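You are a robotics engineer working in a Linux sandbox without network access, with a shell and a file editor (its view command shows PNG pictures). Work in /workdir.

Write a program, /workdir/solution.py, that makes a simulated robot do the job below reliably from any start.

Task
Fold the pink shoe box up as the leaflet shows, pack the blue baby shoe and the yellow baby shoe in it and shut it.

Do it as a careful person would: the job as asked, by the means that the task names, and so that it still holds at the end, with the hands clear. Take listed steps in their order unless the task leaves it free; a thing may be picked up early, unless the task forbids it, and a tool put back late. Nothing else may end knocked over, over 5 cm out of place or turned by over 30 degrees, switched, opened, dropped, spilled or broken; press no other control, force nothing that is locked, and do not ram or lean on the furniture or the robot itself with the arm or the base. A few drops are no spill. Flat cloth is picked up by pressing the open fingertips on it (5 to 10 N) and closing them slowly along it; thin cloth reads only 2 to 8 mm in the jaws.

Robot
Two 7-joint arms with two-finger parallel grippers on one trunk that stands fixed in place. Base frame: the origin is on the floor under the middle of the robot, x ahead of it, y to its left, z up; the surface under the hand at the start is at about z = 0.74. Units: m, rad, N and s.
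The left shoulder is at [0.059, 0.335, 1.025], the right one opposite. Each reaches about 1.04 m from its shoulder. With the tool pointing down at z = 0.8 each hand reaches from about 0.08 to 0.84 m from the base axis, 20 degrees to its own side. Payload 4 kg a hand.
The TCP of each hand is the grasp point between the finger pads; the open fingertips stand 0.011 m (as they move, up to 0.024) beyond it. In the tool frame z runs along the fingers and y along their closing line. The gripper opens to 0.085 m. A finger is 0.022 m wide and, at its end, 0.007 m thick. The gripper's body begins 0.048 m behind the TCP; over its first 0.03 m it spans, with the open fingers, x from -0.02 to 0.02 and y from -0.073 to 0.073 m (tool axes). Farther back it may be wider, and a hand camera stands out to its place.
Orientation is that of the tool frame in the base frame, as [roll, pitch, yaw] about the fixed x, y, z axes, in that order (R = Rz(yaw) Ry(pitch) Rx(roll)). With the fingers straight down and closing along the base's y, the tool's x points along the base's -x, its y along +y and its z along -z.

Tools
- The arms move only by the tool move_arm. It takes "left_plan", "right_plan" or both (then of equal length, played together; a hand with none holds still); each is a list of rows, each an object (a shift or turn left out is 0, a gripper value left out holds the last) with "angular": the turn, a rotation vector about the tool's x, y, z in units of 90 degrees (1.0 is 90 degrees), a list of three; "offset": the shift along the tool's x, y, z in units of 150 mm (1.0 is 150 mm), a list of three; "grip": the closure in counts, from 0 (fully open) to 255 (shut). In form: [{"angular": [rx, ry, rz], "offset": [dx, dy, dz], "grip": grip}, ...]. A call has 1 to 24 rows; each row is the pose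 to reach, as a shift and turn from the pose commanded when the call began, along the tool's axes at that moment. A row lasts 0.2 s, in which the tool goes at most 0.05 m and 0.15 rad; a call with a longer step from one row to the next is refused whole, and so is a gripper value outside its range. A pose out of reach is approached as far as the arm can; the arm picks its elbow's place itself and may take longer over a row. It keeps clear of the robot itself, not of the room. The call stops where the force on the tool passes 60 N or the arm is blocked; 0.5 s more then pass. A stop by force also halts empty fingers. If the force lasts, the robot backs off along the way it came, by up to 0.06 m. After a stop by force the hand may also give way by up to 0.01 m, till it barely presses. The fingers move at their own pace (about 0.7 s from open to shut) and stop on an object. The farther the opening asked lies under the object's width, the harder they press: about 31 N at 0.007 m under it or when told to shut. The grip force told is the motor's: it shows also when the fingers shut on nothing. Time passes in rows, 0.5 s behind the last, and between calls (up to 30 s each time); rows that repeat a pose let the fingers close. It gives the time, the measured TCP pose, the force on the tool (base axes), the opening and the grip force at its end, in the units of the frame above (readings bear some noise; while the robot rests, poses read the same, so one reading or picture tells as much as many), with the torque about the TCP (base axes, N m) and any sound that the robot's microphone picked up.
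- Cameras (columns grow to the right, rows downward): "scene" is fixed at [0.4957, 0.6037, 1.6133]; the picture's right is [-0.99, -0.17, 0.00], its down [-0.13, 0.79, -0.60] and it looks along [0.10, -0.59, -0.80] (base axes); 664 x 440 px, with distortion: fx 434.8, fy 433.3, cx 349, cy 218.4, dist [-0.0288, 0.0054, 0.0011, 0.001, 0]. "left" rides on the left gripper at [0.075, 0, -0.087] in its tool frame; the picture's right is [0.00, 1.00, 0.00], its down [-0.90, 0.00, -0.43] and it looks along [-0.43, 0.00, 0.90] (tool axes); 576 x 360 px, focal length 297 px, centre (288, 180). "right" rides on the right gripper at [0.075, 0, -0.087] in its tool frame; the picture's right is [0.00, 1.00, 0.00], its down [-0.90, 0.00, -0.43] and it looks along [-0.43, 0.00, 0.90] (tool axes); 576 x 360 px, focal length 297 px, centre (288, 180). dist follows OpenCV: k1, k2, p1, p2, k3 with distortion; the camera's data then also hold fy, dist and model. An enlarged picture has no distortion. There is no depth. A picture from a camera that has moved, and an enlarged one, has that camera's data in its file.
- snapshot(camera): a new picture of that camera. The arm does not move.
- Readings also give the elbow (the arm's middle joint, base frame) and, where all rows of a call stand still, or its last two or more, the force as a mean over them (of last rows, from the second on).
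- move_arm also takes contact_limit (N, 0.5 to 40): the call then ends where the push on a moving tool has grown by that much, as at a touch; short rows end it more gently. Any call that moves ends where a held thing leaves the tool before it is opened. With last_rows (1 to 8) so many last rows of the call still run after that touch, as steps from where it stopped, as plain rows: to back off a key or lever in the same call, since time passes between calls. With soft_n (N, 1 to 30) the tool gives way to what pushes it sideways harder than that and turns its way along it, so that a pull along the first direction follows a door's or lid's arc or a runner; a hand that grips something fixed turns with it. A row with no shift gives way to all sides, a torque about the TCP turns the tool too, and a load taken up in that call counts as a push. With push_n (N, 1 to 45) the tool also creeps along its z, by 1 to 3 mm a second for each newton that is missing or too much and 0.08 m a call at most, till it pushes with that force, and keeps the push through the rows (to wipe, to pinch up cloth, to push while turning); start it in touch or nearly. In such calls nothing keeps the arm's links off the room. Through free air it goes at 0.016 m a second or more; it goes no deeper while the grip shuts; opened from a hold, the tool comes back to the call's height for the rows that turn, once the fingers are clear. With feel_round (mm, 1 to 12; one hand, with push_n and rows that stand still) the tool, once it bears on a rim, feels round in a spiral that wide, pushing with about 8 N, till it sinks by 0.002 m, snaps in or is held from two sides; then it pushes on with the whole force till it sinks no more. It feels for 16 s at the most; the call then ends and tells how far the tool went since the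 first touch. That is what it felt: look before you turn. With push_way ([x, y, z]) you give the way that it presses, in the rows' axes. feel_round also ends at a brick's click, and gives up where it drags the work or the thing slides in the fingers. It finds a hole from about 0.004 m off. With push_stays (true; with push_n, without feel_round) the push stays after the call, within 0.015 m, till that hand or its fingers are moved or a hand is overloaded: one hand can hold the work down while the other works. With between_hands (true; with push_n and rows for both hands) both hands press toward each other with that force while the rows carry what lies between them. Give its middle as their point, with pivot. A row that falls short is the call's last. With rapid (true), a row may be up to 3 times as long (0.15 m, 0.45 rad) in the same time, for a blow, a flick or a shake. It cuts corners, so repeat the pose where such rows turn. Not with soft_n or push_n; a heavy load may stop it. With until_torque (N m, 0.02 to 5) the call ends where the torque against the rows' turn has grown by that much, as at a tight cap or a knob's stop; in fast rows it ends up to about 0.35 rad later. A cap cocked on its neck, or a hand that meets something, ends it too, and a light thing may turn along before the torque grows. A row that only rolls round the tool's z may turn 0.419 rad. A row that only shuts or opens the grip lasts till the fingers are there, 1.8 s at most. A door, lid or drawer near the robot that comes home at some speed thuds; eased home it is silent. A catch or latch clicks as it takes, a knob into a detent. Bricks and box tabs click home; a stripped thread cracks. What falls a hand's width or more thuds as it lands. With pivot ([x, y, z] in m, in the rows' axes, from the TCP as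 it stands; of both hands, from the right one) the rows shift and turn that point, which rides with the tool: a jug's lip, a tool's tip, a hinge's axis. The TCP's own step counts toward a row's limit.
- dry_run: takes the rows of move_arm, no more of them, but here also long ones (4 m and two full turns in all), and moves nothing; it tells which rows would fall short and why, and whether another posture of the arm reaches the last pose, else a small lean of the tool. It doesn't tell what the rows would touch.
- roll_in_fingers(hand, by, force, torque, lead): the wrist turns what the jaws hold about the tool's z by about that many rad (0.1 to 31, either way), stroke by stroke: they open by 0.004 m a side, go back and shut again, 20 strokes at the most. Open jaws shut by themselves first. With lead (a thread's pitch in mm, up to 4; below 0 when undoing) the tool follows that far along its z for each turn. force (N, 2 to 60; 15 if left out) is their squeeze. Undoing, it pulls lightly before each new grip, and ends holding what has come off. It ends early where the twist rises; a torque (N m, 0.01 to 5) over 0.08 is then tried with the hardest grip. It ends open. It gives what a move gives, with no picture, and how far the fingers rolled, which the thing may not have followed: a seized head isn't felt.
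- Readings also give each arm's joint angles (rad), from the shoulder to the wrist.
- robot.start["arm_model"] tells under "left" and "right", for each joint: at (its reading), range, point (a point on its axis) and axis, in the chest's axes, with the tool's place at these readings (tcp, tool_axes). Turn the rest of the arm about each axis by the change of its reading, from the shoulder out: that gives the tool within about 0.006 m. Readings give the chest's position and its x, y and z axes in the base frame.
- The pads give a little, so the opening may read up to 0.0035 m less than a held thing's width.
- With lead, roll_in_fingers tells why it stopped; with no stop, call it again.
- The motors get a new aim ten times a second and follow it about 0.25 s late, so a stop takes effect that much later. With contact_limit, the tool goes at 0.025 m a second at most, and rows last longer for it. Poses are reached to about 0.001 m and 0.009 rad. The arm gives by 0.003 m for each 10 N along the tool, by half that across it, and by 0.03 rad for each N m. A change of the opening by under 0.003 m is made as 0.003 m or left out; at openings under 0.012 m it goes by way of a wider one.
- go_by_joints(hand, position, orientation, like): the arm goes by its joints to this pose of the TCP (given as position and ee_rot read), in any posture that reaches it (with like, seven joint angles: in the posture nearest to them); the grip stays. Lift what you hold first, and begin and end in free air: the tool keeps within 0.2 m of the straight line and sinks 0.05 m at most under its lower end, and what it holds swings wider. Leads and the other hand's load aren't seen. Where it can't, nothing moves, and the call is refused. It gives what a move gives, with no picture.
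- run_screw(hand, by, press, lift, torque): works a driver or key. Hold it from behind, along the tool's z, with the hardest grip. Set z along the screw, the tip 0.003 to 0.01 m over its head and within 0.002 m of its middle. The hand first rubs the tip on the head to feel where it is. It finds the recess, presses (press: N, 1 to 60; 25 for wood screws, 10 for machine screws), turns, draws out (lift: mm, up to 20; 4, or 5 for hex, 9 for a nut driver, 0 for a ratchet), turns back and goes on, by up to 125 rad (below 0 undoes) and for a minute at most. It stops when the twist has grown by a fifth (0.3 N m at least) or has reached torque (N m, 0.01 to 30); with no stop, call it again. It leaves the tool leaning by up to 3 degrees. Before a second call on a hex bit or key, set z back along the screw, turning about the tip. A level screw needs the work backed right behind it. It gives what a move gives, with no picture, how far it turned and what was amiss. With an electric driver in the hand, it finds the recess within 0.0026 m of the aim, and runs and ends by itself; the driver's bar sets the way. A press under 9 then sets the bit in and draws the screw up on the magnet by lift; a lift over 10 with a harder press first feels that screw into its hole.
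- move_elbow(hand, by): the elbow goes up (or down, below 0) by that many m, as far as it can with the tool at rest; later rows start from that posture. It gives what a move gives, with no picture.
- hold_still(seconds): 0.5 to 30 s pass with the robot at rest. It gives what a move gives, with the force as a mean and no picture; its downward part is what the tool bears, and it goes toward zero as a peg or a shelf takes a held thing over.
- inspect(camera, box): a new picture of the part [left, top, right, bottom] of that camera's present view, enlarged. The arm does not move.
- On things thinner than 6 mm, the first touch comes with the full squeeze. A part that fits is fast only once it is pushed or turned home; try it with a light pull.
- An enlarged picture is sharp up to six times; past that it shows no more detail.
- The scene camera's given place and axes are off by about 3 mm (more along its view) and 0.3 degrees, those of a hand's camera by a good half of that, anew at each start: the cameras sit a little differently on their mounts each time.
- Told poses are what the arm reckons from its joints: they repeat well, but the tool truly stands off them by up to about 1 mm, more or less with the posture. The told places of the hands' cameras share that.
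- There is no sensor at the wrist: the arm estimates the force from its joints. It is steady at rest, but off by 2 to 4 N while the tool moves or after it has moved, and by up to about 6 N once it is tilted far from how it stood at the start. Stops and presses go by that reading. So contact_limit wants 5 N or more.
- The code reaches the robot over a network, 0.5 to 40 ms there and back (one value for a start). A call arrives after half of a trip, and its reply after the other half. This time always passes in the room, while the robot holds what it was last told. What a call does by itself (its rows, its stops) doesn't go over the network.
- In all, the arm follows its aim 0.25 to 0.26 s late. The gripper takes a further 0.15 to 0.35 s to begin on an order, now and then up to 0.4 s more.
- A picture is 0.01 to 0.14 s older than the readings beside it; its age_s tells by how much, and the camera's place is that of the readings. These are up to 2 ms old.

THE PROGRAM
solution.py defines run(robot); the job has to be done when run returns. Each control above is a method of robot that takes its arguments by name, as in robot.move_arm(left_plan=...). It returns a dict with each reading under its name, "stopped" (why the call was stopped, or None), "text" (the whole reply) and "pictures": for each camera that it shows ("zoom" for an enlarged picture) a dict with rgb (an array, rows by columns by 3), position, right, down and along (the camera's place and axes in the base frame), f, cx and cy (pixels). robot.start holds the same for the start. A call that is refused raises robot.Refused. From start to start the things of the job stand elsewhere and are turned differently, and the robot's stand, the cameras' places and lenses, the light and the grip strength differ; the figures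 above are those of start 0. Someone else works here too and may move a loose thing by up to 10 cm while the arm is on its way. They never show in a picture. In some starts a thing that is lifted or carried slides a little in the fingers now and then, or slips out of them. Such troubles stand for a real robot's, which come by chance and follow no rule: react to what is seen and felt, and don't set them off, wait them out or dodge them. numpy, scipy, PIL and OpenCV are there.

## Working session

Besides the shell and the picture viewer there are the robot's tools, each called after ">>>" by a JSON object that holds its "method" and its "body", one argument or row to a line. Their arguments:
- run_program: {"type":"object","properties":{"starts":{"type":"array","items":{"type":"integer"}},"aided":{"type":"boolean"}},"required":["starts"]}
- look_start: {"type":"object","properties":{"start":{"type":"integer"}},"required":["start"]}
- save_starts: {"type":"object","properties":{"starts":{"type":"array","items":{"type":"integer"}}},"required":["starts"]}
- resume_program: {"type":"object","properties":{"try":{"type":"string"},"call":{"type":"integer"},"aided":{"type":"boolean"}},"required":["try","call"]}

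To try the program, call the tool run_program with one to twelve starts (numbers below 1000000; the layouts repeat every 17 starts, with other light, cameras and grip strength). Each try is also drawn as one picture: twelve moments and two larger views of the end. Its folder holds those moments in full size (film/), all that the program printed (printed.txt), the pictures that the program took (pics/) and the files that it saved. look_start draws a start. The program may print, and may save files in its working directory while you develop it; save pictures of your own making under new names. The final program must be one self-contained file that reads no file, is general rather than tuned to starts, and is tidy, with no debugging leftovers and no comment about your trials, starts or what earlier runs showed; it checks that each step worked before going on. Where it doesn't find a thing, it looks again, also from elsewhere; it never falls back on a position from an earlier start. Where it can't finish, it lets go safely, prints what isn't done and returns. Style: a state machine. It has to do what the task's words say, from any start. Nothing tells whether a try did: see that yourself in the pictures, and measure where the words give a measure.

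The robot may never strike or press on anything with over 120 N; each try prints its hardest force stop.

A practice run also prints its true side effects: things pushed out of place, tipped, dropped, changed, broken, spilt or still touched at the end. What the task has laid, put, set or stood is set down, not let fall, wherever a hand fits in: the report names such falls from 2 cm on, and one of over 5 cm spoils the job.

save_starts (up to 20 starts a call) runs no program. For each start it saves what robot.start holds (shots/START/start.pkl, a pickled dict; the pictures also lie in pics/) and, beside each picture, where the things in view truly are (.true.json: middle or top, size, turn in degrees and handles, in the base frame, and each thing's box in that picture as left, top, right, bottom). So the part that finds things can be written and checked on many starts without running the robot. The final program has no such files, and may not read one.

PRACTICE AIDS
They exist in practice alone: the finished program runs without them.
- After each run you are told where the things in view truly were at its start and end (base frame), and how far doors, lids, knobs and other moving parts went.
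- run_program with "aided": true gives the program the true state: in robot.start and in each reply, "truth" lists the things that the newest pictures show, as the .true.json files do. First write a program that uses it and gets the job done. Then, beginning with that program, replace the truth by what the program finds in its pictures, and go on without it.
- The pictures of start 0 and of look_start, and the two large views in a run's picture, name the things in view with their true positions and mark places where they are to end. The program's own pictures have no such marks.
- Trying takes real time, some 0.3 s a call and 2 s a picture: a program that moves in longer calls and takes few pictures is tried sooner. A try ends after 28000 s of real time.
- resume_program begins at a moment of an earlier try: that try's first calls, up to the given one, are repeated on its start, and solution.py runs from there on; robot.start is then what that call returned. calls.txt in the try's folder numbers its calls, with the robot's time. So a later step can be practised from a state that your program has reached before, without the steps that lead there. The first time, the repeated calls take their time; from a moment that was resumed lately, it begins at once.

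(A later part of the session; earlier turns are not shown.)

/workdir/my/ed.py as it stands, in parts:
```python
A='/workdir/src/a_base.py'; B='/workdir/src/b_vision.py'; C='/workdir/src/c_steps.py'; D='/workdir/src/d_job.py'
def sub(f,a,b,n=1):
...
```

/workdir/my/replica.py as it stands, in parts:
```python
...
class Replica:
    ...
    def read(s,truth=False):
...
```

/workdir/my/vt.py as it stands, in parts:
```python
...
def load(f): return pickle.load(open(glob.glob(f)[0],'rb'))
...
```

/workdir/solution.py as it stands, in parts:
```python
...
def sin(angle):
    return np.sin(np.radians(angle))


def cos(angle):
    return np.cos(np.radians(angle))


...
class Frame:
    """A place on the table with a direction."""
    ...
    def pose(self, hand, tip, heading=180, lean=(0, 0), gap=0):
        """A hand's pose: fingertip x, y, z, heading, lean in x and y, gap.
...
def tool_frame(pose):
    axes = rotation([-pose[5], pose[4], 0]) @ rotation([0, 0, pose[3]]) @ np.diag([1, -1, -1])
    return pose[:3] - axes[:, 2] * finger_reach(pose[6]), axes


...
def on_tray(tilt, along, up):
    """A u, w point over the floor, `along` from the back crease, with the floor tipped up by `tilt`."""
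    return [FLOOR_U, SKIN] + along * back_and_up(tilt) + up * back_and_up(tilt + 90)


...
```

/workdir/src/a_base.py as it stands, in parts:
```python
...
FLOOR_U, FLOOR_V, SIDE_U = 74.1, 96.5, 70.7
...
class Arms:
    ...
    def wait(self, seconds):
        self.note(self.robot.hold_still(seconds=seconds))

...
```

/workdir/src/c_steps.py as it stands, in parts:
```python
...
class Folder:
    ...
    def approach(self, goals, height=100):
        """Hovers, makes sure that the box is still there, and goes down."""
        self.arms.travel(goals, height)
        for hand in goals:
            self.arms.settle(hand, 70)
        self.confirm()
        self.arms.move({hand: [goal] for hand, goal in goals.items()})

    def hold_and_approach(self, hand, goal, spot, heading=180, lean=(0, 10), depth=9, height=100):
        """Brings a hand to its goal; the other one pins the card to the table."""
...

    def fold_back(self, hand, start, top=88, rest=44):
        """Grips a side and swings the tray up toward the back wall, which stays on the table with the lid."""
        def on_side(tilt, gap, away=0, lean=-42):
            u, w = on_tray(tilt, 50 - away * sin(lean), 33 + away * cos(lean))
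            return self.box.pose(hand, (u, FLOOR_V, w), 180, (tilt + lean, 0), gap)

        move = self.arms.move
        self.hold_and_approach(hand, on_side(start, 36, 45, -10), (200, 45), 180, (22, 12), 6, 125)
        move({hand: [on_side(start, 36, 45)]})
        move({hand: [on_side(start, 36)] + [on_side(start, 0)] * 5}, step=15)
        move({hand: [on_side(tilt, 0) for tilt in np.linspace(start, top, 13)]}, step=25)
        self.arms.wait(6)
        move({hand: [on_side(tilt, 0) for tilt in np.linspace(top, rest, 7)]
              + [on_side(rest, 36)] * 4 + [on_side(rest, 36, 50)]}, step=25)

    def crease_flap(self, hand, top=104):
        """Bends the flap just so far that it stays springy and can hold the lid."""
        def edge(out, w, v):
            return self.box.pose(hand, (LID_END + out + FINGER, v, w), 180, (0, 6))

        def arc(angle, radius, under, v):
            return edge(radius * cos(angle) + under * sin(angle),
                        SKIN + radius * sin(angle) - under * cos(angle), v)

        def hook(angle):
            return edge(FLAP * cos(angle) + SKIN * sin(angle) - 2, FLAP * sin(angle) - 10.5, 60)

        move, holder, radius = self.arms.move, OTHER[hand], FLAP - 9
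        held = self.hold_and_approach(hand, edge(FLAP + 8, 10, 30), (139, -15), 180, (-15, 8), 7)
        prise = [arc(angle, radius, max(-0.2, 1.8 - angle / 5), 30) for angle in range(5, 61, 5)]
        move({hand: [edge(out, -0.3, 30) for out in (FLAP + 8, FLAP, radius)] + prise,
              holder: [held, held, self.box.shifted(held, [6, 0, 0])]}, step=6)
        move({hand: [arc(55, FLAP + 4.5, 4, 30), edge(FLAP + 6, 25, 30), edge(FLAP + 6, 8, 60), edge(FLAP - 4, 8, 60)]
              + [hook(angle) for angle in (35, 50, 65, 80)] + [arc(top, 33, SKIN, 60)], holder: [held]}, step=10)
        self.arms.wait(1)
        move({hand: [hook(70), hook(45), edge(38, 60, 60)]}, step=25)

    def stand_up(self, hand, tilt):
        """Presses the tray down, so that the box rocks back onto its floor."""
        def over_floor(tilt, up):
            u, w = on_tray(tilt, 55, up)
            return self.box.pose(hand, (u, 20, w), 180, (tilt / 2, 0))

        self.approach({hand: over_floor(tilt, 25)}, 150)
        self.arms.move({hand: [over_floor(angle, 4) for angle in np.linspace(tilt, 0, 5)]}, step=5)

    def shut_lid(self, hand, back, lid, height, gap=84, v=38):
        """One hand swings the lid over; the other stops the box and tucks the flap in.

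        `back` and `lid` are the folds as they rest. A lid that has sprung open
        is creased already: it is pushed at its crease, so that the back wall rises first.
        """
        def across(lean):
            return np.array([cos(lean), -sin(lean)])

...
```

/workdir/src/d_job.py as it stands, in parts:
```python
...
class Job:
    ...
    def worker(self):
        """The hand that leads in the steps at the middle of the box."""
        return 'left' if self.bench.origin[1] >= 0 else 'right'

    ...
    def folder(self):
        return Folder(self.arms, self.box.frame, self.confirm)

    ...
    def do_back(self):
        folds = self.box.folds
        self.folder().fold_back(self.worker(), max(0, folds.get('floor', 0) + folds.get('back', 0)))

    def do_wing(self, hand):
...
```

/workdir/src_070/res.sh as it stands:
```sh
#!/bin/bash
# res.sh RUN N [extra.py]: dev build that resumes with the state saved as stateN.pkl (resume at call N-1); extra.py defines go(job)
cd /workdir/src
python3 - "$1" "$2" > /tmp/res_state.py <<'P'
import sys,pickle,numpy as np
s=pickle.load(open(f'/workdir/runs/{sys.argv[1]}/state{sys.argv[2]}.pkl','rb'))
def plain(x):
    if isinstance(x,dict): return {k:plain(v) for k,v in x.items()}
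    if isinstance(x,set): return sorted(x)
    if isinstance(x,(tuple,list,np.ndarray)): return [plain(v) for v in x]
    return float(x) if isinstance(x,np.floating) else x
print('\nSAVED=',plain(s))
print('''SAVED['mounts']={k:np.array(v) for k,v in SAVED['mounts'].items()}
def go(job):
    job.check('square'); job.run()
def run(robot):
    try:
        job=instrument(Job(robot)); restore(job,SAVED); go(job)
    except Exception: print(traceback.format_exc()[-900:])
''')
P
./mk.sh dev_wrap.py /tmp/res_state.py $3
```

```bash
cd /workdir; cut -c1-230 runs/072_start63/log.txt | head -120
```

```text
2 247.5 l q [401.1 133.1 955.  180.   10.    0.    0. ] give [-0.2  0.3 -0.2] w 0.0 F [-1.8 -0.1 -1.8] j [ -7  32 -53  91  18  77 132]
2 247.5 r q [ 401.1 -126.9  955.   180.    10.     0.     0. ] give [-0.1 -0.4 -0.1] w 0.0 F [-1.5  1.5 -3.3] j [ -6  32 -52  91  18  77 132]
  TRUE (array([392.,   2., 741.]), 0.0) FW=90 IW=86 LBE=84 LFE=90 LS=90 RBE=84 RFE=90 RS=90 WT=93
LOOK 1 n 5 misfit before [0.0, 0.0]
STATE square v 1 n 5 t 247.5 seen True ok False [391.1   3.1] -0.5 LS=90 LFE=90 LBE=83 RS=90 RFE=90 RBE=84 front=90 ridge=94 inner=90 b[ 60 313  74] y[  61 -319  -82] mis [0.0, 0.0] agr 86071
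6 249.4 l q [ 410.  320. 1040.  180.   15.    0.    0.] give [-0.7 -0.2 -0.2] w 0.0 F [-0.6  1.1 -2.1] j [-34  26 -55  83  16  96 159]
6 249.4 r q [ 410. -320. 1040.  180.   15.    0.    0.] give [-1.  -0.9 -0.1] w 0.0 F [ 0.5  4.  -1.7] j [-34  26 -54  83  16  96 160]
  TRUE (array([392.,   2., 741.]), 0.0) 
LOOK 2 n 10 misfit before [0.0, 0.0, 0.0]
STATE find v 2 n 10 t 249.4 seen True ok False [390.6   3.2] -0.6 ridge=97 inner=93 b[ 57 312  76] y[  64 -325  -83] mis [0.0, 0.0] agr 65972
11 252.2 l q [407.8  99.5 865.  179.4 -10.    0.1  36. ] give [-0.6  0.1 -0.5] w 36.0 F [-1.   1.8 -0.3] j [  7  28 -44 114  38  45 107]
11 252.2 r q [590.1 -43.8 865.  179.4  21.9 -12.2   0. ] give [ 0.6 -0.7  0.4] w 0.0 F [-1.7  1.2 -1.4] j [  8  69 -45  34  19  98 147]
  TRUE (array([392.,   2., 741.]), 0.0) 
LOOK 3 n 14 misfit before [0.0, 0.0]
15 253.5 l q [407.8  99.5 818.8 179.4 -10.    0.1  36. ] give [-0.5 -0.  -0.8] w 36.0 F [-1.1  1.1  0. ] j [ 11  32 -38 117  45  38 100]
15 253.5 r q [590.1 -43.8 754.  179.4  21.9 -12.2   0. ] give [ 0.1 -1.3  0.2] w 0.0 F [-0.6  1.2 -2.2] j [  7  75 -43  41  21  86 149]
  TRUE (array([392.,   2., 741.]), 0.0) 
17 254.7 r q [590.1 -43.8 734.  179.4  21.9 -12.2   0. ] give [ 0.7 -1.1 12.5] w 0.0 F [-6.3 -1.5 17.9] j [  7  76 -43  41  21  86 149]
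  TRUE (array([393.,   2., 742.]), 0.0) 
19 257.0 l q [385.5  99.7 807.9 179.4 -42.    0.4  36. ] give [-0.2 -0.4  0.4] w 36.0 F [1.1 1.7 0.3] j [ 51  37 -20 142 108  52   8]
  TRUE (array([393.,   2., 742.]), 0.0) 
21 259.1 l q [415.7  99.4 774.5 179.4 -42.    0.4   0. ] give [ 0.5 -0.4  0.7] w 3.2 F [ 0.5  0.7 -0.4] j [ 46  44 -18 141 118  55   3]
  TRUE (array([393.,   2., 742.]), 0.0) 
24 265.5 l q [496.9  98.6 792.6 179.4  46.   -0.5   0. ] give [0.3 1.  4.4] w 2.7 F [-3.5  4.1  8.5] j [ 14  81 -28  25   7 119 152]
  TRUE (array([461.,   3., 815.]), -1.0) BW=84 LBE=89 RBE=89
27 276.4 l q [454.4  99.1 849.9 179.4   2.   -0.   36. ] give [-0.5  0.1  0.5] w 36.0 F [-0.1 -1.  -2.1] j [ 12  35 -27  96  17  54 135]
  TRUE (array([411.,   4., 788.]), -1.0) BW=38 LBE=86 RBE=86
29 278.9 l q [454.4  99.1 935.  179.4   2.   -0.   36. ] give [-0.1 -0.3 -0.4] w 36.0 F [ 0.   0.6 -0.2] j [ 10  29 -30  89  14  67 138]
29 278.9 r q [590.1 -43.8 935.  179.4  21.9 -12.2   0. ] give [ 0.8 -1.2 -0.2] w 0.0 F [-0.5  1.8 -1.8] j [ 11  66 -44  23  17 109 147]
  TRUE (array([411.,   4., 788.]), -1.0) 
31 281.4 l q [505.6 133.2 955.  180.   10.    0.    0. ] give [-0.6  0.6  0.2] w 0.0 F [ 0.   0.4 -0.5] j [  6  37 -29  71  12  84 147]
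31 281.4 r q [ 505.6 -126.8  955.   180.    10.     0.     0. ] give [ 0.1 -0.3  0.1] w 0.0 F [ 0.6  1.8 -1.3] j [ -1  42 -45  70  22  87 138]
  TRUE (array([411.,   4., 788.]), -1.0) 
LOOK 4 n 35 misfit before [0.061, 0.049]
STATE back v 4 n 35 t 283.6 seen True ok True [393.1   5.5] -0.9 LBE=85 floor=39 back=0 b[ 55 311  78] y[  63 -322  -82] mis [0.0, 0.0] agr 117221
36 286.7 l q [613.6 157.5 840.  269.1   0.    0.    0. ] give [-0.3 -0.2  0.1] w 0.0 F [-0.1 -0.4  0.2] j [ 32  48  29  73 -24  66  90]
36 286.7 r q [550.4 -37.1 840.  179.1  -0.2 -10.    0. ] give [ 0.5 -0.5  0.7] w 0.0 F [-1.9 -0.6  0.2] j [  3  49 -43  80  28  56 131]
  TRUE (array([411.,   4., 788.]), -1.0) 
LOOK 5 n 40 misfit before [0.0, 0.0]
41 292.1 l q [613.6 157.5 750.  269.1   0.    0.    0. ] give [-0.1 -0.   0.1] w 0.0 F [ 0.1 -0.7  1. ] j [  3  56 -28  75  29  55  54]
41 292.1 r q [550.4 -37.1 754.  179.1  -0.2 -10.    0. ] give [1.3 1.  1.4] w 0.0 F [ 0.3 -0.1 -1.6] j [  4  56 -39  84  32  46 129]
  TRUE (array([411.,   4., 788.]), -1.0) 
43 293.4 r q [550.4 -37.1 727.  179.1  -0.2 -10.    0. ] give [ 1.4 -0.2 15.3] w 0.0 F [-7.4 -5.8 26.1] j [  5  57 -39  84  33  45 129]
  TRUE (array([411.,   4., 788.]), -1.0) 
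45 297.7 l q [613.1 122.6 773.4 269.1   0.    0.    0. ] give [1.6 7.5 3.1] w 0.0 F [0.8 9.5 2.1] j [  6  55 -28  72  28  60  52]
45 297.7 r q [550.4 -37.1 727.  179.1  -0.2 -10.    0. ] give [ 2.4  0.1 15.5] w 0.0 F [-6.9 -5.1 26.2] j [  5  57 -39  84  33  45 129]
  TRUE (array([412.,   5., 788.]), -1.0) LLW=56
47 300.4 l q [613.2 131.1 757.5 269.1   0.6  35.    0. ] give [-0.8  0.3 -0. ] w 0.0 F [-0.1  2.2 -2.4] j [-24  67 -50  81  15  43  79]
  TRUE (array([412.,   5., 788.]), -1.0) LLW=41
49 303.3 l q [612.2  69.4 749.4 269.1   0.3  15.7   0. ] give [-0.4 -1.   1. ] w 0.0 F [0.2 1.2 1.9] j [ -1  59 -36  76  21  47  59]
  TRUE (array([412.,   5., 788.]), -1.0) LLW=163
52 310.7 l q [613.  117.6 768.8 269.1   0.6  35.    0. ] give [-0.4 -0.7 -0.5] w 0.0 F [ 0.2  1.  -0.4] j [-23  66 -50  81  14  43  78]
  TRUE (array([412.,   5., 788.]), -1.0) LLW=96
54 312.6 l q [613.  117.6 935.  269.1   0.6  35.    0. ] give [-0.  -0.5  0.3] w 0.0 F [-0.8  0.6 -0.6] j [-24  53 -57  74  10  61  72]
54 312.6 r q [550.4 -37.1 935.  179.1  -0.2 -10.    0. ] give [ 0.4 -0.2  1.1] w 0.0 F [-2.   1.5 -3.1] j [  2  44 -47  72  24  69 133]
  TRUE (array([411.,   5., 787.]), -1.0) 
56 314.5 l q [508.1 135.5 955.  180.   10.    0.    0. ] give [-0.3 -0.1 -0.2] w 0.0 F [0.  0.5 0.1] j [ -8  49 -65  70  36  92 129]
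56 314.5 r q [ 508.1 -124.5  955.   180.    10.     0.     0. ] give [ 0.5 -0.7  0.3] w 0.0 F [ 1.3  2.7 -2.7] j [ -1  43 -46  69  23  87 138]
  TRUE (array([411.,   5., 787.]), -1.0) 
LOOK 6 n 59 misfit before [0.019, 0.019]
STATE left wing v 6 n 59 t 314.5 seen True ok True [394.5   6.9] -1.5 LW=95 b[ 51 310  79] y[  66 -323  -82] mis [0.0, 0.0] agr 113794
60 318.0 r q [ 608.3 -154.5  840.    88.5    0.     0.     0. ] give [ 0.7 -0.7  0.5] w 0.0 F [ 0.  -0.4 -2.7] j [ 29  46  22  74 -18  64  83]
60 318.0 l q [553.6  42.7 840.  178.5   0.3  10.    0. ] give [-0.7 -0.4 -0.3] w 0.0 F [ 0.9  0.4 -1.1] j [ -5  58 -63  79  46  65 123]
  TRUE (array([411.,   5., 787.]), -1.0) 
LOOK 7 n 64 misfit before [0.0, 0.0]
65 322.9 r q [ 608.3 -154.5  750.    88.5    0.     0.     0. ] give [0.3 1.1 0.1] w 0.0 F [ 1.4 -0.3 -1.4] j [ -1  59 -38  76  39  59  45]
65 322.9 l q [553.6  42.7 754.  178.5   0.3  10.    0. ] give [-0.4  0.1 -0.4] w 0.0 F [-1.6 -0.1  0.1] j [ -3  64 -57  83  52  56 120]
  TRUE (array([411.,   5., 787.]), -1.0) 
67 324.3 l q [553.6  42.7 727.  178.5   0.3  10.    0. ] give [-0.1 -0.1 15.6] w 0.0 F [-9.2  5.  27.5] j [ -3  65 -56  83  52  54 120]
  TRUE (array([411.,   5., 787.]), -1.0) 
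69 328.6 r q [ 609.3 -119.5  773.4   88.5    0.     0.     0. ] give [ 1.4 -3.4  1.4] w 0.0 F [ 1.8 -5.8 -0.1] j [  3  58 -38  72  37  63  44]
69 328.6 l q [553.6  42.7 727.  178.5   0.3  10.    0. ] give [ 0.8 -0.  15.6] w 0.0 F [-8.   5.6 27.5] j [ -3  65 -56  83  52  54 120]
  TRUE (array([413.,   4., 787.]), -1.0) RLW=64
71 331.3 r q [ 609.  -128.   757.5   88.5   -0.9  -35.     0. ] give [-0.4  0.8  0.2] w 0.0 F [-1.   0.1 -3.6] j [-28  71 -58  84  29  42  67]
  TRUE (array([413.,   4., 787.]), -1.0) RLW=45
73 334.1 r q [610.7 -66.3 749.4  88.5  -0.4 -15.7   0. ] give [0.8 1.4 2.5] w 0.0 F [0.1 0.8 2.2] j [ -4  62 -45  76  32  48  49]
  TRUE (array([413.,   4., 787.]), -1.0) RLW=162
76 342.2 r q [ 609.4 -114.5  768.8   88.5   -0.9  -35.     0. ] give [ 0.7 -0.4  0.1] w 0.0 F [-1.4  1.4 -3.1] j [-26  70 -59  84  28  43  65]
  TRUE (array([413.,   4., 787.]), -1.0) RLW=95
78 344.1 l q [553.6  42.7 935.  178.5   0.3  10.    0. ] give [-0.3  0.2  0.7] w 0.0 F [-1.4 -0.8 -1.9] j [ -4  52 -66  71  40  76 126]
78 344.1 r q [ 609.4 -114.5  935.    88.5   -0.9  -35.     0. ] give [ 0.6 -0.4 -0.1] w 0.0 F [ 0.   2.  -4.1] j [-28  56 -67  76  20  59  62]
  TRUE (array([413.,   4., 787.]), -1.0) 
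80 346.1 l q [509.5 136.9 955.  180.   10.    0.    0. ] give [-0.2  0.1 -0.7] w 0.0 F [ 0.4 -0.1 -0.4] j [ -8  50 -66  70  37  92 129]
80 346.1 r q [ 509.5 -123.1  955.   180.    10.     0.     0. ] give [ 0.4  0.1 -0.8] w 0.0 F [-0.4  1.3 -2.4] j [ -8  55 -75  68  44  97 124]
  TRUE (array([413.,   4., 787.]), -1.0) 
LOOK 8 n 83 misfit before [0.021, 0.018]
STATE right wing v 8 n 83 t 346.1 seen True ok True [396.6   5. ] -0.9 RW=95 b[ 53 312  79] y[  59 -321  -82] mis [0.0, 0.0] agr 111579
84 350.4 l q [725.2  30.  840.  179.1   0.1   6.    0. ] give [-0.6  0.3 -0.4] w 0.0 F [ 1.   0.  -1.3] j [ 18  77 -55  11  48  94 153]
84 350.4 r q [535.8  17.9 840.  179.1 -15.1  -7.8   0. ] give [ 0.5 -0.1  0.2] w 0.0 F [ 2.4  0.8 -0.7] j [  4  55 -64  92  68  58  92]
  TRUE (array([413.,   4., 787.]), -1.0) 
LOOK 9 n 87 misfit before [0.0, 0.0]
88 351.5 l q [725.2  30.  750.  179.1   0.1   6.    0. ] give [ 0.3 -0.1  1.2] w 0.0 F [-1.1 -0.6 -0.6] j [ 14  80 -54  23  48  83 149]
88 351.5 r q [535.8  17.9 754.  179.1 -15.1  -7.8   0. ] give [-0.3  0.5  0.3] w 0.0 F [-0.4  1.3  0. ] j [  6  61 -57  95  78  51  84]
  TRUE (array([413.,   4., 787.]), -1.0) 
90 352.7 r q [535.8  17.9 733.  179.1 -15.1  -7.8   0. ] give [ 0.5  0.2 11.9] w 0.0 F [-4.5 -3.8 22. ] j [  7  62 -56  95  79  50  83]
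  TRUE (array([413.,   4., 787.]), -1.0) 
92 356.8 l q [690.3  30.6 772.3 179.1   0.1   6.    0. ] give [6.  3.7 6.8] w 0.0 F [7.4 1.1 4.3] j [  9  74 -56  40  50  78 140]
92 356.8 r q [541.8  17.8 733.  179.1 -15.1  -7.8   0. ] give [-6.   2.1 12. ] w 0.0 F [-12.  -5.  24.] j [  7  62 -56  95  78  50  85]
  TRUE (array([412.,   4., 787.]), 0.0) LF=58
94 361.1 l q [666.7  60.9 773.9 179.1   0.1   6.    0. ] give [0.7 0.9 1.1] w 0.0 F [ 5.8 -1.  -0.7] j [  3  71 -57  53  50  73 136]
94 361.1 r q [535.8  17.9 733.  179.1 -15.1  -7.8   0. ] give [-0.1  2.1 12.2] w 0.0 F [-4.6 -2.2 22.3] j [  7  62 -56  95  79  49  83]
  TRUE (array([412.,   4., 787.]), 0.0) LF=100
97 364.7 l q [711.2  60.2 800.  179.1   0.1   6.    0. ] give [ 0.4 -0.1 -0.1] w 0.0 F [ 0.1  0.4 -0.6] j [  8  74 -57  34  48  83 146]
  TRUE (array([412.,   4., 787.]), 0.0) LF=52
99 366.4 l q [711.2  60.2 935.  179.1   0.1   6.    0. ] give [ 0.8  0.2 -0.4] w 0.0 F [-0.9  0.3 -0.8] j [ 19  71 -55   4  48 105 157]
99 366.4 r q [535.8  17.9 935.  179.1 -15.1  -7.8   0. ] give [0.1 0.1 0.6] w 0.0 F [ 0.7 -0.6 -2. ] j [  2  49 -71  84  59  69 101]
  TRUE (array([412.,   4., 787.]), 0.0) 
101 369.3 l q [511.6 135.  955.  180.   10.    0.    0. ] give [ 0.5 -0.8 -0.4] w 0.0 F [-1.2 -0.4 -0.4] j [ -7  50 -65  69  36  92 130]
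101 369.3 r q [ 511.6 -125.   955.   180.    10.     0.     0. ] give [-0.6  0.5  0.4] w 0.0 F [-0.4  1.6 -1.2] j [ -8  54 -74  68  43  96 124]
  TRUE (array([412.,   4., 787.]), 0.0) 
LOOK 10 n 104 misfit before [0.007, 0.007]
STATE flap v 10 n 104 t 369.3 seen True ok True [395.8   5.2] 0.0 flap=48 b[ 58 311  77] y[  55 -323  -83] mis [0.0, 0.0] agr 111838
105 372.2 l q [442.   25.2 890.  180.   19.1   0.    0. ] give [ 0.1 -0.4 -0.4] w 0.0 F [ 1.3  1.2 -2. ] j [  6  58 -63  68  33  90 119]
  TRUE (array([412.,   4., 787.]), 0.0) 
LOOK 11 n 108 misfit before [0.006, 0.0]
109 373.6 l q [442.   25.2 795.1 180.   19.1   0.    0. ] give [-0.1 -0.7  0.2] w 0.0 F [-0.4 -0.2 -0.5] j [  6  65 -59  74  37  79 118]
  TRUE (array([412.,   4., 787.]), 0.0) 
111 377.5 l q [414.9  25.2 745.5 180.    0.    0.    0. ] give [-0.6  0.  -0.5] w 0.0 F [-1.3  0.4  0.4] j [ 10  56 -52 100  54  53  94]
  TRUE (array([395.,   4., 741.]), 0.0) 
113 379.0 l q [414.9  25.2 935.  180.    0.    0.    0. ] give [ 0.4  0.1 -0.1] w 0.0 F [ 0.5 -1.1 -1.4] j [  4  41 -65  88  39  75 106]
```

View /workdir/runs/072_start63/film.png

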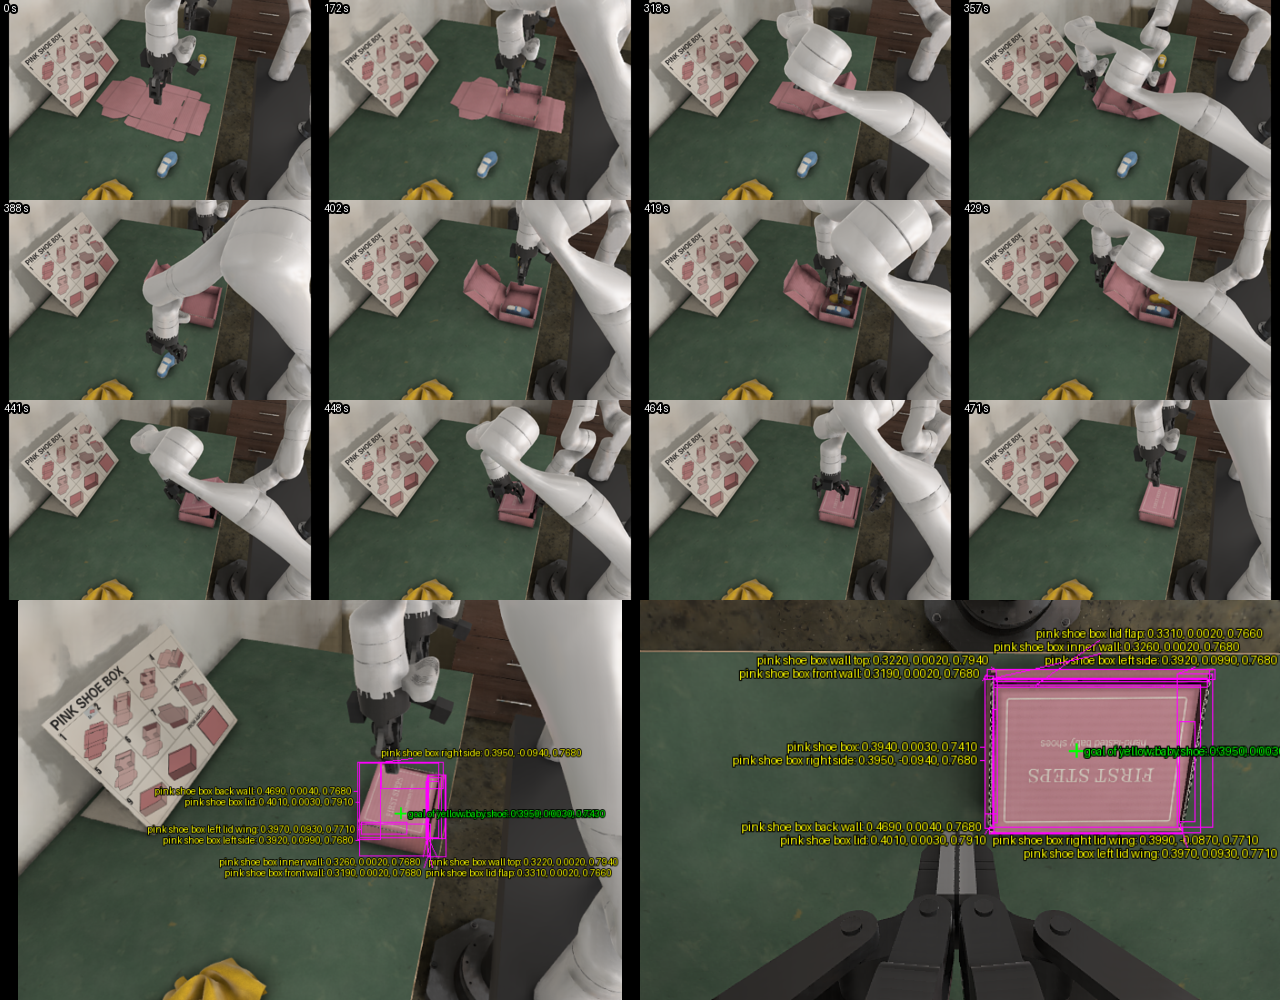

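```bash
cd /workdir; cat my/fk.py; python3 - <<'P'
import pickle,numpy as np
s=pickle.load(open('shots/0/start.pkl','rb'))
for h in ('left','right'):
    m=s['arm_model'][h]
    print(m.keys() if isinstance(m,dict) else type(m))
    for j in m.get('joints',[]): print(np.degrees(j['range']).round(1) if j['range'] else None, j['point'])
P
sed -n 120,200p runs/072_start63/log.txt | grep -E "STATE|TRUE.*=|LOOK" | cut -c1-220
```

```text
import pickle,numpy as np
from scipy.spatial.transform import Rotation as R
np.set_printoptions(precision=0,suppress=True,linewidth=200)
M=pickle.load(open('/workdir/shots/0/start.pkl','rb'))['arm_model']
def fk(hand,qdeg):
    m=M[hand]; P=np.array(m['point']+[m['tcp']]); A=np.array(m['axis']); T=np.array(m['tool_axes']).T
    d=np.radians(qdeg)-np.array(m['at'])
    for i in range(7):
        r=R.from_rotvec(A[i]/np.linalg.norm(A[i])*d[i]).as_matrix()
        P[i+1:]=(P[i+1:]-P[i])@r.T+P[i]; A[i+1:]=A[i+1:]@r.T; T=r@T
    return (P+[0,0,1.0246])*1000,T
def segdist(a,b,c,d):
    s=np.linspace(0,1,25)[:,None]; X=a+s*(b-a); Y=c+s*(d-c)
    return np.linalg.norm(X[:,None]-Y,axis=2).min()
def links(hand,q):
    P,T=fk(hand,q)
    return dict(upper=(P[1],P[3]),fore=(P[3],P[5]),wrist=(P[5],P[6]),hand=(P[6],P[7]-T[:,2]*60),cam=(P[7]+T@[75,0,-87],P[7]+T@[55,0,-155]),tip=(P[7]-T[:,2]*60,P[7]))
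def report(ql,qr,n=4):
    L,Rr=links('left',ql),links('right',qr)
    d=sorted((segdist(*L[a],*Rr[b]),a,b) for a in L for b in Rr)
    return [(round(x),a,b) for x,a,b in d[:n]]
if __name__=='__main__':
    for ql,qr in [([24,33,-44,120,36,41,89],[48,62,35,73,-41,84,-6]),([36,28,-21,117,17,37,113],[48,62,35,73,-41,84,-6]),([49,26,-9,120,7,34,118],[49,63,39,73,-43,86,-4]),([17,34,-41,118,34,41,102],[49,64,34,68,-42,86,-9]),([72,28,16,120,-13,34,132],[49,63,41,74,-43,86,0])]:
        for h,q in (('left',ql),('right',qr)):
            P,T=fk(h,q); print(h,'elbow',P[3],'wrist',P[5],'tcp',P[7])
        print(report(ql,qr,7))
dict_keys(['at', 'range', 'point', 'axis', 'slides', 'tcp', 'tool_axes'])
dict_keys(['at', 'range', 'point', 'axis', 'slides', 'tcp', 'tool_axes'])
LOOK 12 n 119 misfit before [0.308, 0.299]
STATE stand v 12 n 119 t 382.1 seen True ok True [395.5   5.1] -0.0 RBE=86 floor=-1 back=37 lid=1 b[ 57 311  74] y[  54 -323  -82] mis [0.0, 0.0] agr 95051
LOOK 13 n 124 misfit before [0.0]
LOOK 14 n 142 misfit before [0.0, 0.0]
STATE blue shoe v 14 n 142 t 403.6 seen True ok False [395.2   5.2] -0.1  y[  54 -322  -81] b[ 3 38 -1] mis [0.0, 0.0] agr 86514
LOOK 15 n 147 misfit before [0.0]
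LOOK 16 n 165 misfit before [0.0, 0.0]
STATE yellow shoe v 16 n 165 t 423.5 seen True ok False [395.1   5.2] -0.0  b[ 3 40  6] y[  6 -35   2] mis [0.0, 0.0] agr 77920
LOOK 17 n 169 misfit before [0.0, 0.014]
  TRUE (array([396.,   4., 742.]), 0.0) BW=68 LBE=88 lid=4 RBE=88
  TRUE (array([395.,   4., 741.]), 0.0) BW=90 LBE=90 lid=27 RBE=90
  TRUE (array([395.,   4., 742.]), 0.0) lid=33
  TRUE (array([395.,   4., 741.]), 0.0) lid=63
  TRUE (array([397.,   4., 741.]), 0.0) BW=86 lid=69 LF=110
```

```bash
cd /workdir; cat > my/swing.py <<'P'
import sys; sys.path.insert(0,'/workdir/my'); sys.path.insert(0,'/workdir')
import numpy as np, fk
from scipy.optimize import least_squares
from scipy.spatial.transform import Rotation as R
import solution as S
print([np.degrees(r).round(1) if r is not None else None for r in fk.M['left']['range']])
def ik(pose,q0,j3):
    p,A=S.tool_frame(pose)
    def f(q):
        P,T=fk.fk('left',q)
        return np.r_[P[7]-p, 300*R.from_matrix(T@A.T).as_rotvec(), 0.02*(q[2]-j3)]
    r=least_squares(f,q0); return r.x,np.linalg.norm(r.fun[:6])
for along,up,off,top in ((50,33,-42,88),(35,26,-48,88),(30,26,-50,88),(35,26,-30,70),(35,26,-34,72)):
    print('along',along,'up',up,'off',off,'top',top)
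    for x,y in ((391,3),(380,45),(402,-12),(387,30),(395,-5)):
        B=S.Frame(x,y,0); out=[]
        for tilt,away,q0,j3 in ((0,45,[51,37,-20,142,108,52,8],-20),(0,0,[46,44,-18,141,118,55,3],-18),(top,0,[14,81,-28,25,7,119,152],-28)):
            u,w=S.on_tray(tilt,along-away*S.sin(off),up+away*S.cos(off))
            q,e=ik(B.pose('left',(u,96.5,w),180,(tilt+off,0),0),np.array(q0,float),j3); out.append(f'j4 {q[3]:.0f} j6 {q[5]:.0f} e {e:.0f}')
        print('  ',x,y,' | '.join(out))
P
python3 my/swing.py
```

```text
[array([-175.,  175.]), array([-126.,  126.]), array([-175.,  175.]), array([  2., 145.]), array([-175.,  175.]), array([-117.,  117.]), array([-175.,  175.])]
along 50 up 33 off -42 top 88
   391 3 j4 142 j6 52 e 0 | j4 140 j6 54 e 0 | j4 27 j6 117 e 0
   380 45 j4 150 j6 55 e 0 | j4 148 j6 59 e 0 | j4 39 j6 111 e 0
   402 -12 j4 139 j6 52 e 0 | j4 137 j6 53 e 0 | j4 13 j6 125 e 0
   387 30 j4 147 j6 54 e 0 | j4 145 j6 57 e 0 | j4 34 j6 114 e 0
   395 -5 j4 141 j6 52 e 0 | j4 139 j6 54 e 0 | j4 22 j6 120 e 0
along 35 up 26 off -48 top 88
   391 3 j4 144 j6 64 e 0 | j4 141 j6 65 e 0 | j4 43 j6 103 e 0
   380 45 j4 152 j6 69 e 0 | j4 148 j6 72 e 0 | j4 52 j6 99 e 0
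   402 -12 j4 140 j6 62 e 0 | j4 137 j6 63 e 0 | j4 35 j6 107 e 0
   387 30 j4 149 j6 67 e 0 | j4 145 j6 69 e 0 | j4 48 j6 101 e 0
   395 -5 j4 142 j6 63 e 0 | j4 139 j6 64 e 0 | j4 40 j6 105 e 0
along 30 up 26 off -50 top 88
   391 3 j4 144 j6 67 e 0 | j4 141 j6 69 e 0 | j4 46 j6 100 e 0
   380 45 j4 152 j6 73 e 0 | j4 148 j6 76 e 0 | j4 55 j6 95 e 0
   402 -12 j4 141 j6 66 e 0 | j4 137 j6 67 e 0 | j4 39 j6 103 e 0
   387 30 j4 149 j6 70 e 0 | j4 145 j6 73 e 0 | j4 51 j6 97 e 0
   395 -5 j4 142 j6 66 e 0 | j4 139 j6 68 e 0 | j4 43 j6 101 e 0
along 35 up 26 off -30 top 70
   391 3 j4 134 j6 33 e 0 | j4 132 j6 34 e 0 | j4 47 j6 101 e 0
   380 45 j4 141 j6 32 e 0 | j4 139 j6 35 e 0 | j4 56 j6 97 e 0
   402 -12 j4 130 j6 34 e 0 | j4 129 j6 34 e 0 | j4 41 j6 104 e 0
   387 30 j4 138 j6 32 e 0 | j4 137 j6 35 e 0 | j4 52 j6 99 e 0
   395 -5 j4 132 j6 33 e 0 | j4 131 j6 34 e 0 | j4 45 j6 102 e 0
along 35 up 26 off -34 top 72
   391 3 j4 137 j6 39 e 0 | j4 135 j6 40 e 0 | j4 50 j6 98 e 0
   380 45 j4 144 j6 39 e 0 | j4 142 j6 43 e 0 | j4 58 j6 94 e 0
   402 -12 j4 133 j6 39 e 0 | j4 132 j6 40 e 0 | j4 44 j6 101 e 0
   387 30 j4 141 j6 39 e 0 | j4 139 j6 42 e 0 | j4 54 j6 96 e 0
   395 -5 j4 135 j6 39 e 0 | j4 133 j6 40 e 0 | j4 47 j6 99 e 0
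```

```bash
cd /workdir; sed -i '/^for along,up,off,top/,$d' my/swing.py; cat >> my/swing.py <<'P'
def margins(x,y,along,up,off,top,away=45):
    B=S.Frame(x,y,0); out=[]
    for tilt,aw,q0,j3 in ((0,away,[51,37,-20,142,108,52,8],-20),(0,0,[46,44,-18,141,118,55,3],-18),(top,0,[14,81,-28,25,7,119,152],-28)):
        u,w=S.on_tray(tilt,along-aw*S.sin(off),up+aw*S.cos(off))
        q,e=ik(B.pose('left',(u,96.5,w),180,(tilt+off,0),0),np.array(q0,float),j3); out.append((q[3],q[5],e))
    return f'{out[0][0]:.0f}/{out[1][0]:.0f} {out[2][0]:.0f},{out[2][1]:.0f}'+('!' if out[2][2]>1 else '')
if __name__=='__main__':
  for along,up in ((30,24),):
    for off in (-38,-42,-46,-50,-54,-58):
        print(along,up,off,' | '.join(margins(x,y,along,up,off,88) for x,y in ((380,52),(380,30),(380,10),(402,30),(402,-12),(402,-30),(402,-52))))
P
python3 my/swing.py; grep -h "^STATE front" runs/063_start*/log.txt runs/053_start*/log.txt| cut -c1-90
```

```text
[array([-175.,  175.]), array([-126.,  126.]), array([-175.,  175.]), array([  2., 145.]), array([-175.,  175.]), array([-117.,  117.]), array([-175.,  175.])]
30 24 -38 147/145 36,114 | 144/142 33,115 | 141/139 30,116 | 142/139 19,123 | 135/133 -1,133! | 133/130 -2,132! | 129/127 -2,131!
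30 24 -42 150/147 44,107 | 146/144 41,108 | 143/141 38,109 | 144/141 30,114 | 138/135 21,119 | 135/132 15,122 | 131/129 -1,130!
30 24 -46 152/148 50,101 | 148/145 48,102 | 145/142 45,103 | 146/143 39,107 | 139/136 32,110 | 136/134 28,112 | 133/130 22,115
30 24 -50 153/149 56,95 | 149/146 54,96 | 146/143 52,96 | 148/144 46,100 | 141/137 40,103 | 138/135 37,104 | 134/131 33,106
30 24 -54 154/150 62,89 | 150/146 60,90 | 146/143 58,91 | 148/145 53,94 | 141/138 47,96 | 138/135 45,97 | 134/131 41,99
30 24 -58 153/150 67,83 | 149/146 65,84 | 146/143 63,85 | 148/145 59,88 | 141/138 54,90 | 138/135 52,91 | 134/131 48,92
STATE front v 15 n 129 t 246.5 seen True ok True [391.1   3.1] -0.5 LS=90 LFE=90 RS=90 RFE
STATE front v 19 n 153 t 292.6 seen True ok True [390.5 -32.7] -0.5 LS=90 LFE=90 RS=90 RFE
STATE front v 15 n 132 t 251.4 seen True ok True [389.4  31.8] 0.3 LS=90 LFE=90 RS=90 RFE=
STATE front v 15 n 126 t 234.3 seen True ok True [392.3  22.5] 0.6 LS=90 LFE=90 RS=89 RFE=
STATE front v 17 n 142 t 281.7 seen True ok True [393.1 -33.2] 0.0 LS=90 LFE=90 RS=90 RFE=
STATE front v 15 n 126 t 243.9 seen True ok True [390.1   0.5] -0.3 LS=90 LFE=90 RS=89 RFE
STATE front v 15 n 125 t 245.7 seen True ok True [396.3   2.3] 0.0 LS=90 LFE=90 RS=90 RFE=
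STATE front v 15 n 126 t 243.0 seen True ok True [387.9 -28.5] -0.4 LS=90 LFE=90 RS=90 RFE
STATE front v 15 n 127 t 247.7 seen True ok True [395.9   3. ] -1.1 LS=90 LFE=90 RS=89 RFE
STATE front v 19 n 153 t 280.6 seen True ok True [387.2   9.3] -1.6 LS=90 LFE=90 RS=90 RFE
STATE front v 17 n 138 t 267.5 seen True ok True [389.2   0.5] 0.9 LS=90 LFE=94 RS=90 RFE=
STATE front v 15 n 128 t 242.2 seen True ok True [388.6  -0.6] -0.2 LS=90 LFE=90 RS=90 RFE
STATE front v 19 n 153 t 281.4 seen True ok True [388.   34.6] -0.6 LS=90 LFE=90 RS=90 RFE
STATE front v 15 n 132 t 248.5 seen True ok True [388.4 -20. ] 0.1 LS=90 LFE=90 RS=89 RFE=
STATE front v 15 n 127 t 239.3 seen True ok True [397.   -0.8] 0.1 LS=90 LFE=90 RS=90 RFE=
STATE front v 15 n 127 t 242.2 seen True ok True [390.1 -13.6] 0.7 LS=90 LFE=90 RS=90 RFE=
STATE front v 15 n 128 t 241.1 seen True ok True [392.6  -0.1] 0.3 LS=90 LFE=90 RS=89 RFE=
```

```bash
cd /workdir; cat > /tmp/s.py <<'P'
import sys; sys.path.insert(0,'/workdir/my')
from swing import *
for along,up,off in ((50,33,-42),(50,24,-44),(50,24,-48),(42,26,-46),(42,26,-48),(35,30,-46),(55,28,-50),(60,26,-50)):
    tip=np.array([74.1-along,1.5+up]); z=np.array([S.sin(off),S.cos(off)]); x=np.array([-S.cos(off),S.sin(off)])
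    c=np.array([-75.6,57])-tip; b,xx=c@z,c@x
    d=np.hypot(b-np.clip(b,108,139),xx-np.clip(xx,67,98))
    low=(tip+108*z+98*x)[1]
    body=(tip+72*z+20*x)[1]-55
    print(along,up,off,f'cam {d:.0f} low {low:.0f} body {body:.0f}',' | '.join(margins(x,y,along,up,off,88,0) for x,y in ((380,0),(387,0),(380,-20),(400,0),(400,-20),(400,-40),(392,-52))))
P
python3 /tmp/s.py
```

```text
[array([-175.,  175.]), array([-126.,  126.]), array([-175.,  175.]), array([  2., 145.]), array([-175.,  175.]), array([-117.,  117.]), array([-175.,  175.])]
50 33 -42 cam 26 low 49 body 20 141/141 32,114 | 140/140 29,116 | 138/138 28,116 | 139/139 19,121 | 136/136 12,125 | 133/133 -1,132! | 131/131 2,130
50 24 -44 cam 24 low 35 body 8 141/141 41,108 | 141/141 37,110 | 138/138 37,109 | 140/140 31,114 | 136/137 27,115 | 133/133 21,118 | 132/132 23,116
50 24 -48 cam 27 low 25 body 4 142/142 47,102 | 142/142 45,103 | 139/139 44,103 | 141/141 39,106 | 137/138 36,108 | 134/134 32,110 | 133/133 33,108
42 26 -46 cam 17 low 32 body 8 141/141 43,105 | 141/141 40,106 | 138/138 40,106 | 140/140 34,110 | 136/136 30,112 | 133/133 26,114 | 132/132 27,112
42 26 -48 cam 19 low 27 body 6 142/142 46,101 | 141/141 44,103 | 138/138 44,103 | 140/140 38,106 | 137/137 35,108 | 134/134 31,110 | 132/132 32,108
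35 30 -46 cam 10 low 36 body 12 141/141 41,105 | 140/140 38,107 | 138/138 38,106 | 139/139 32,111 | 136/136 28,112 | 133/133 23,115 | 131/131 25,113
55 28 -50 cam 32 low 24 body 5 143/143 49,100 | 142/143 46,101 | 140/140 46,101 | 142/142 41,104 | 138/138 38,106 | 135/135 34,107 | 133/133 35,106
60 26 -50 cam 38 low 22 body 3 143/143 50,100 | 143/143 47,101 | 140/140 47,101 | 142/142 42,104 | 139/139 39,106 | 135/135 35,107 | 134/134 36,106
```

```bash
cd /workdir; python3 - <<'P'
import re
p='src/c_steps.py'; s=open(p).read()
a=s.index("    def fold_back(self"); b=s.index("    def crease_flap(")
s=s[:a]+'''    def on_side(self, hand, lean, tilt, gap, away=0):
        """The jaws stand across a side of the tipped tray; `lean` is taken against the tray."""
        u, w = on_tray(tilt, 50 - away * sin(lean), 30 + away * cos(lean))
        return self.box.pose(hand, (u, FLOOR_V, w), 180, (tilt + lean, 0), gap)

    def swing_tray(self, hand, lean, *tilts):
        """Grips a side and tips the tray through these angles; where it turns back, it lets the crease set."""
        def jaws(tilt, gap=0, away=0):
            return self.on_side(hand, lean, tilt, gap, away)

        move = self.arms.move
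        move({hand: [jaws(tilts[0], 36)] * 2 + [jaws(tilts[0])] * 5}, step=15)
        for number, (start, end) in enumerate(zip(tilts, tilts[1:])):
            if number:
                self.arms.wait(6)
            move({hand: [jaws(tilt) for tilt in np.linspace(start, end, 13)]}, step=25)
        move({hand: [jaws(tilts[-1])] + [jaws(tilts[-1], 36)] * 4 + [jaws(tilts[-1], 36, 50)]}, step=25)

    def fold_back(self, hand, tilt):
        """Swings the tray up toward the back wall, which stays on the table with the lid."""
        self.hold_and_approach(hand, self.on_side(hand, -10, tilt, 36, 45), (200, 45), 180, (22, 12), 6, 125)
        self.swing_tray(hand, -48, tilt, 90, 40)

'''+s[b:]
a=s.index("    def stand_up(self"); b=s.index("    def shut_lid(")
s=s[:a]+'''    def stand_up(self, hand, tilt):
        """Rocks the box back onto its floor."""
        self.approach({hand: self.on_side(hand, -20, tilt, 36, 45)}, 150)
        self.swing_tray(hand, -20, tilt, 0)

'''+s[b:]
open(p,'w').write(s)
p='src/d_job.py'; s=open(p).read()
s=s.replace('''        folds = self.box.folds
        self.folder().fold_back(self.worker(), max(0, folds.get('floor', 0) + folds.get('back', 0)))
''','''        """The hand on the far side swings the tray: the near one would have to fold up too tightly."""
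        folds, hand = self.box.folds, 'left' if self.box.frame.origin[1] < 0 else 'right'
        self.folder().fold_back(hand, max(0, folds.get('floor', 0) + folds.get('back', 0)))
''')
open(p,'w').write(s)
P
src/res.sh 063_start64 153; ls runs/063_start65/state*
```

```text
runs/063_start65/state132.pkl
runs/063_start65/state146.pkl
runs/063_start65/state161.pkl
runs/063_start65/state174.pkl
runs/063_start65/state18.pkl
runs/063_start65/state187.pkl
runs/063_start65/state200.pkl
runs/063_start65/state213.pkl
runs/063_start65/state235.pkl
runs/063_start65/state24.pkl
runs/063_start65/state40.pkl
runs/063_start65/state5.pkl
runs/063_start65/state56.pkl
runs/063_start65/state75.pkl
runs/063_start65/state94.pkl
```

```bash
cd /workdir; src/mk.sh dev_wrap.py; awk 'length>120' src/a_base.py src/b_vision.py src/c_steps.py src/d_job.py
```

```text
(no output)
```

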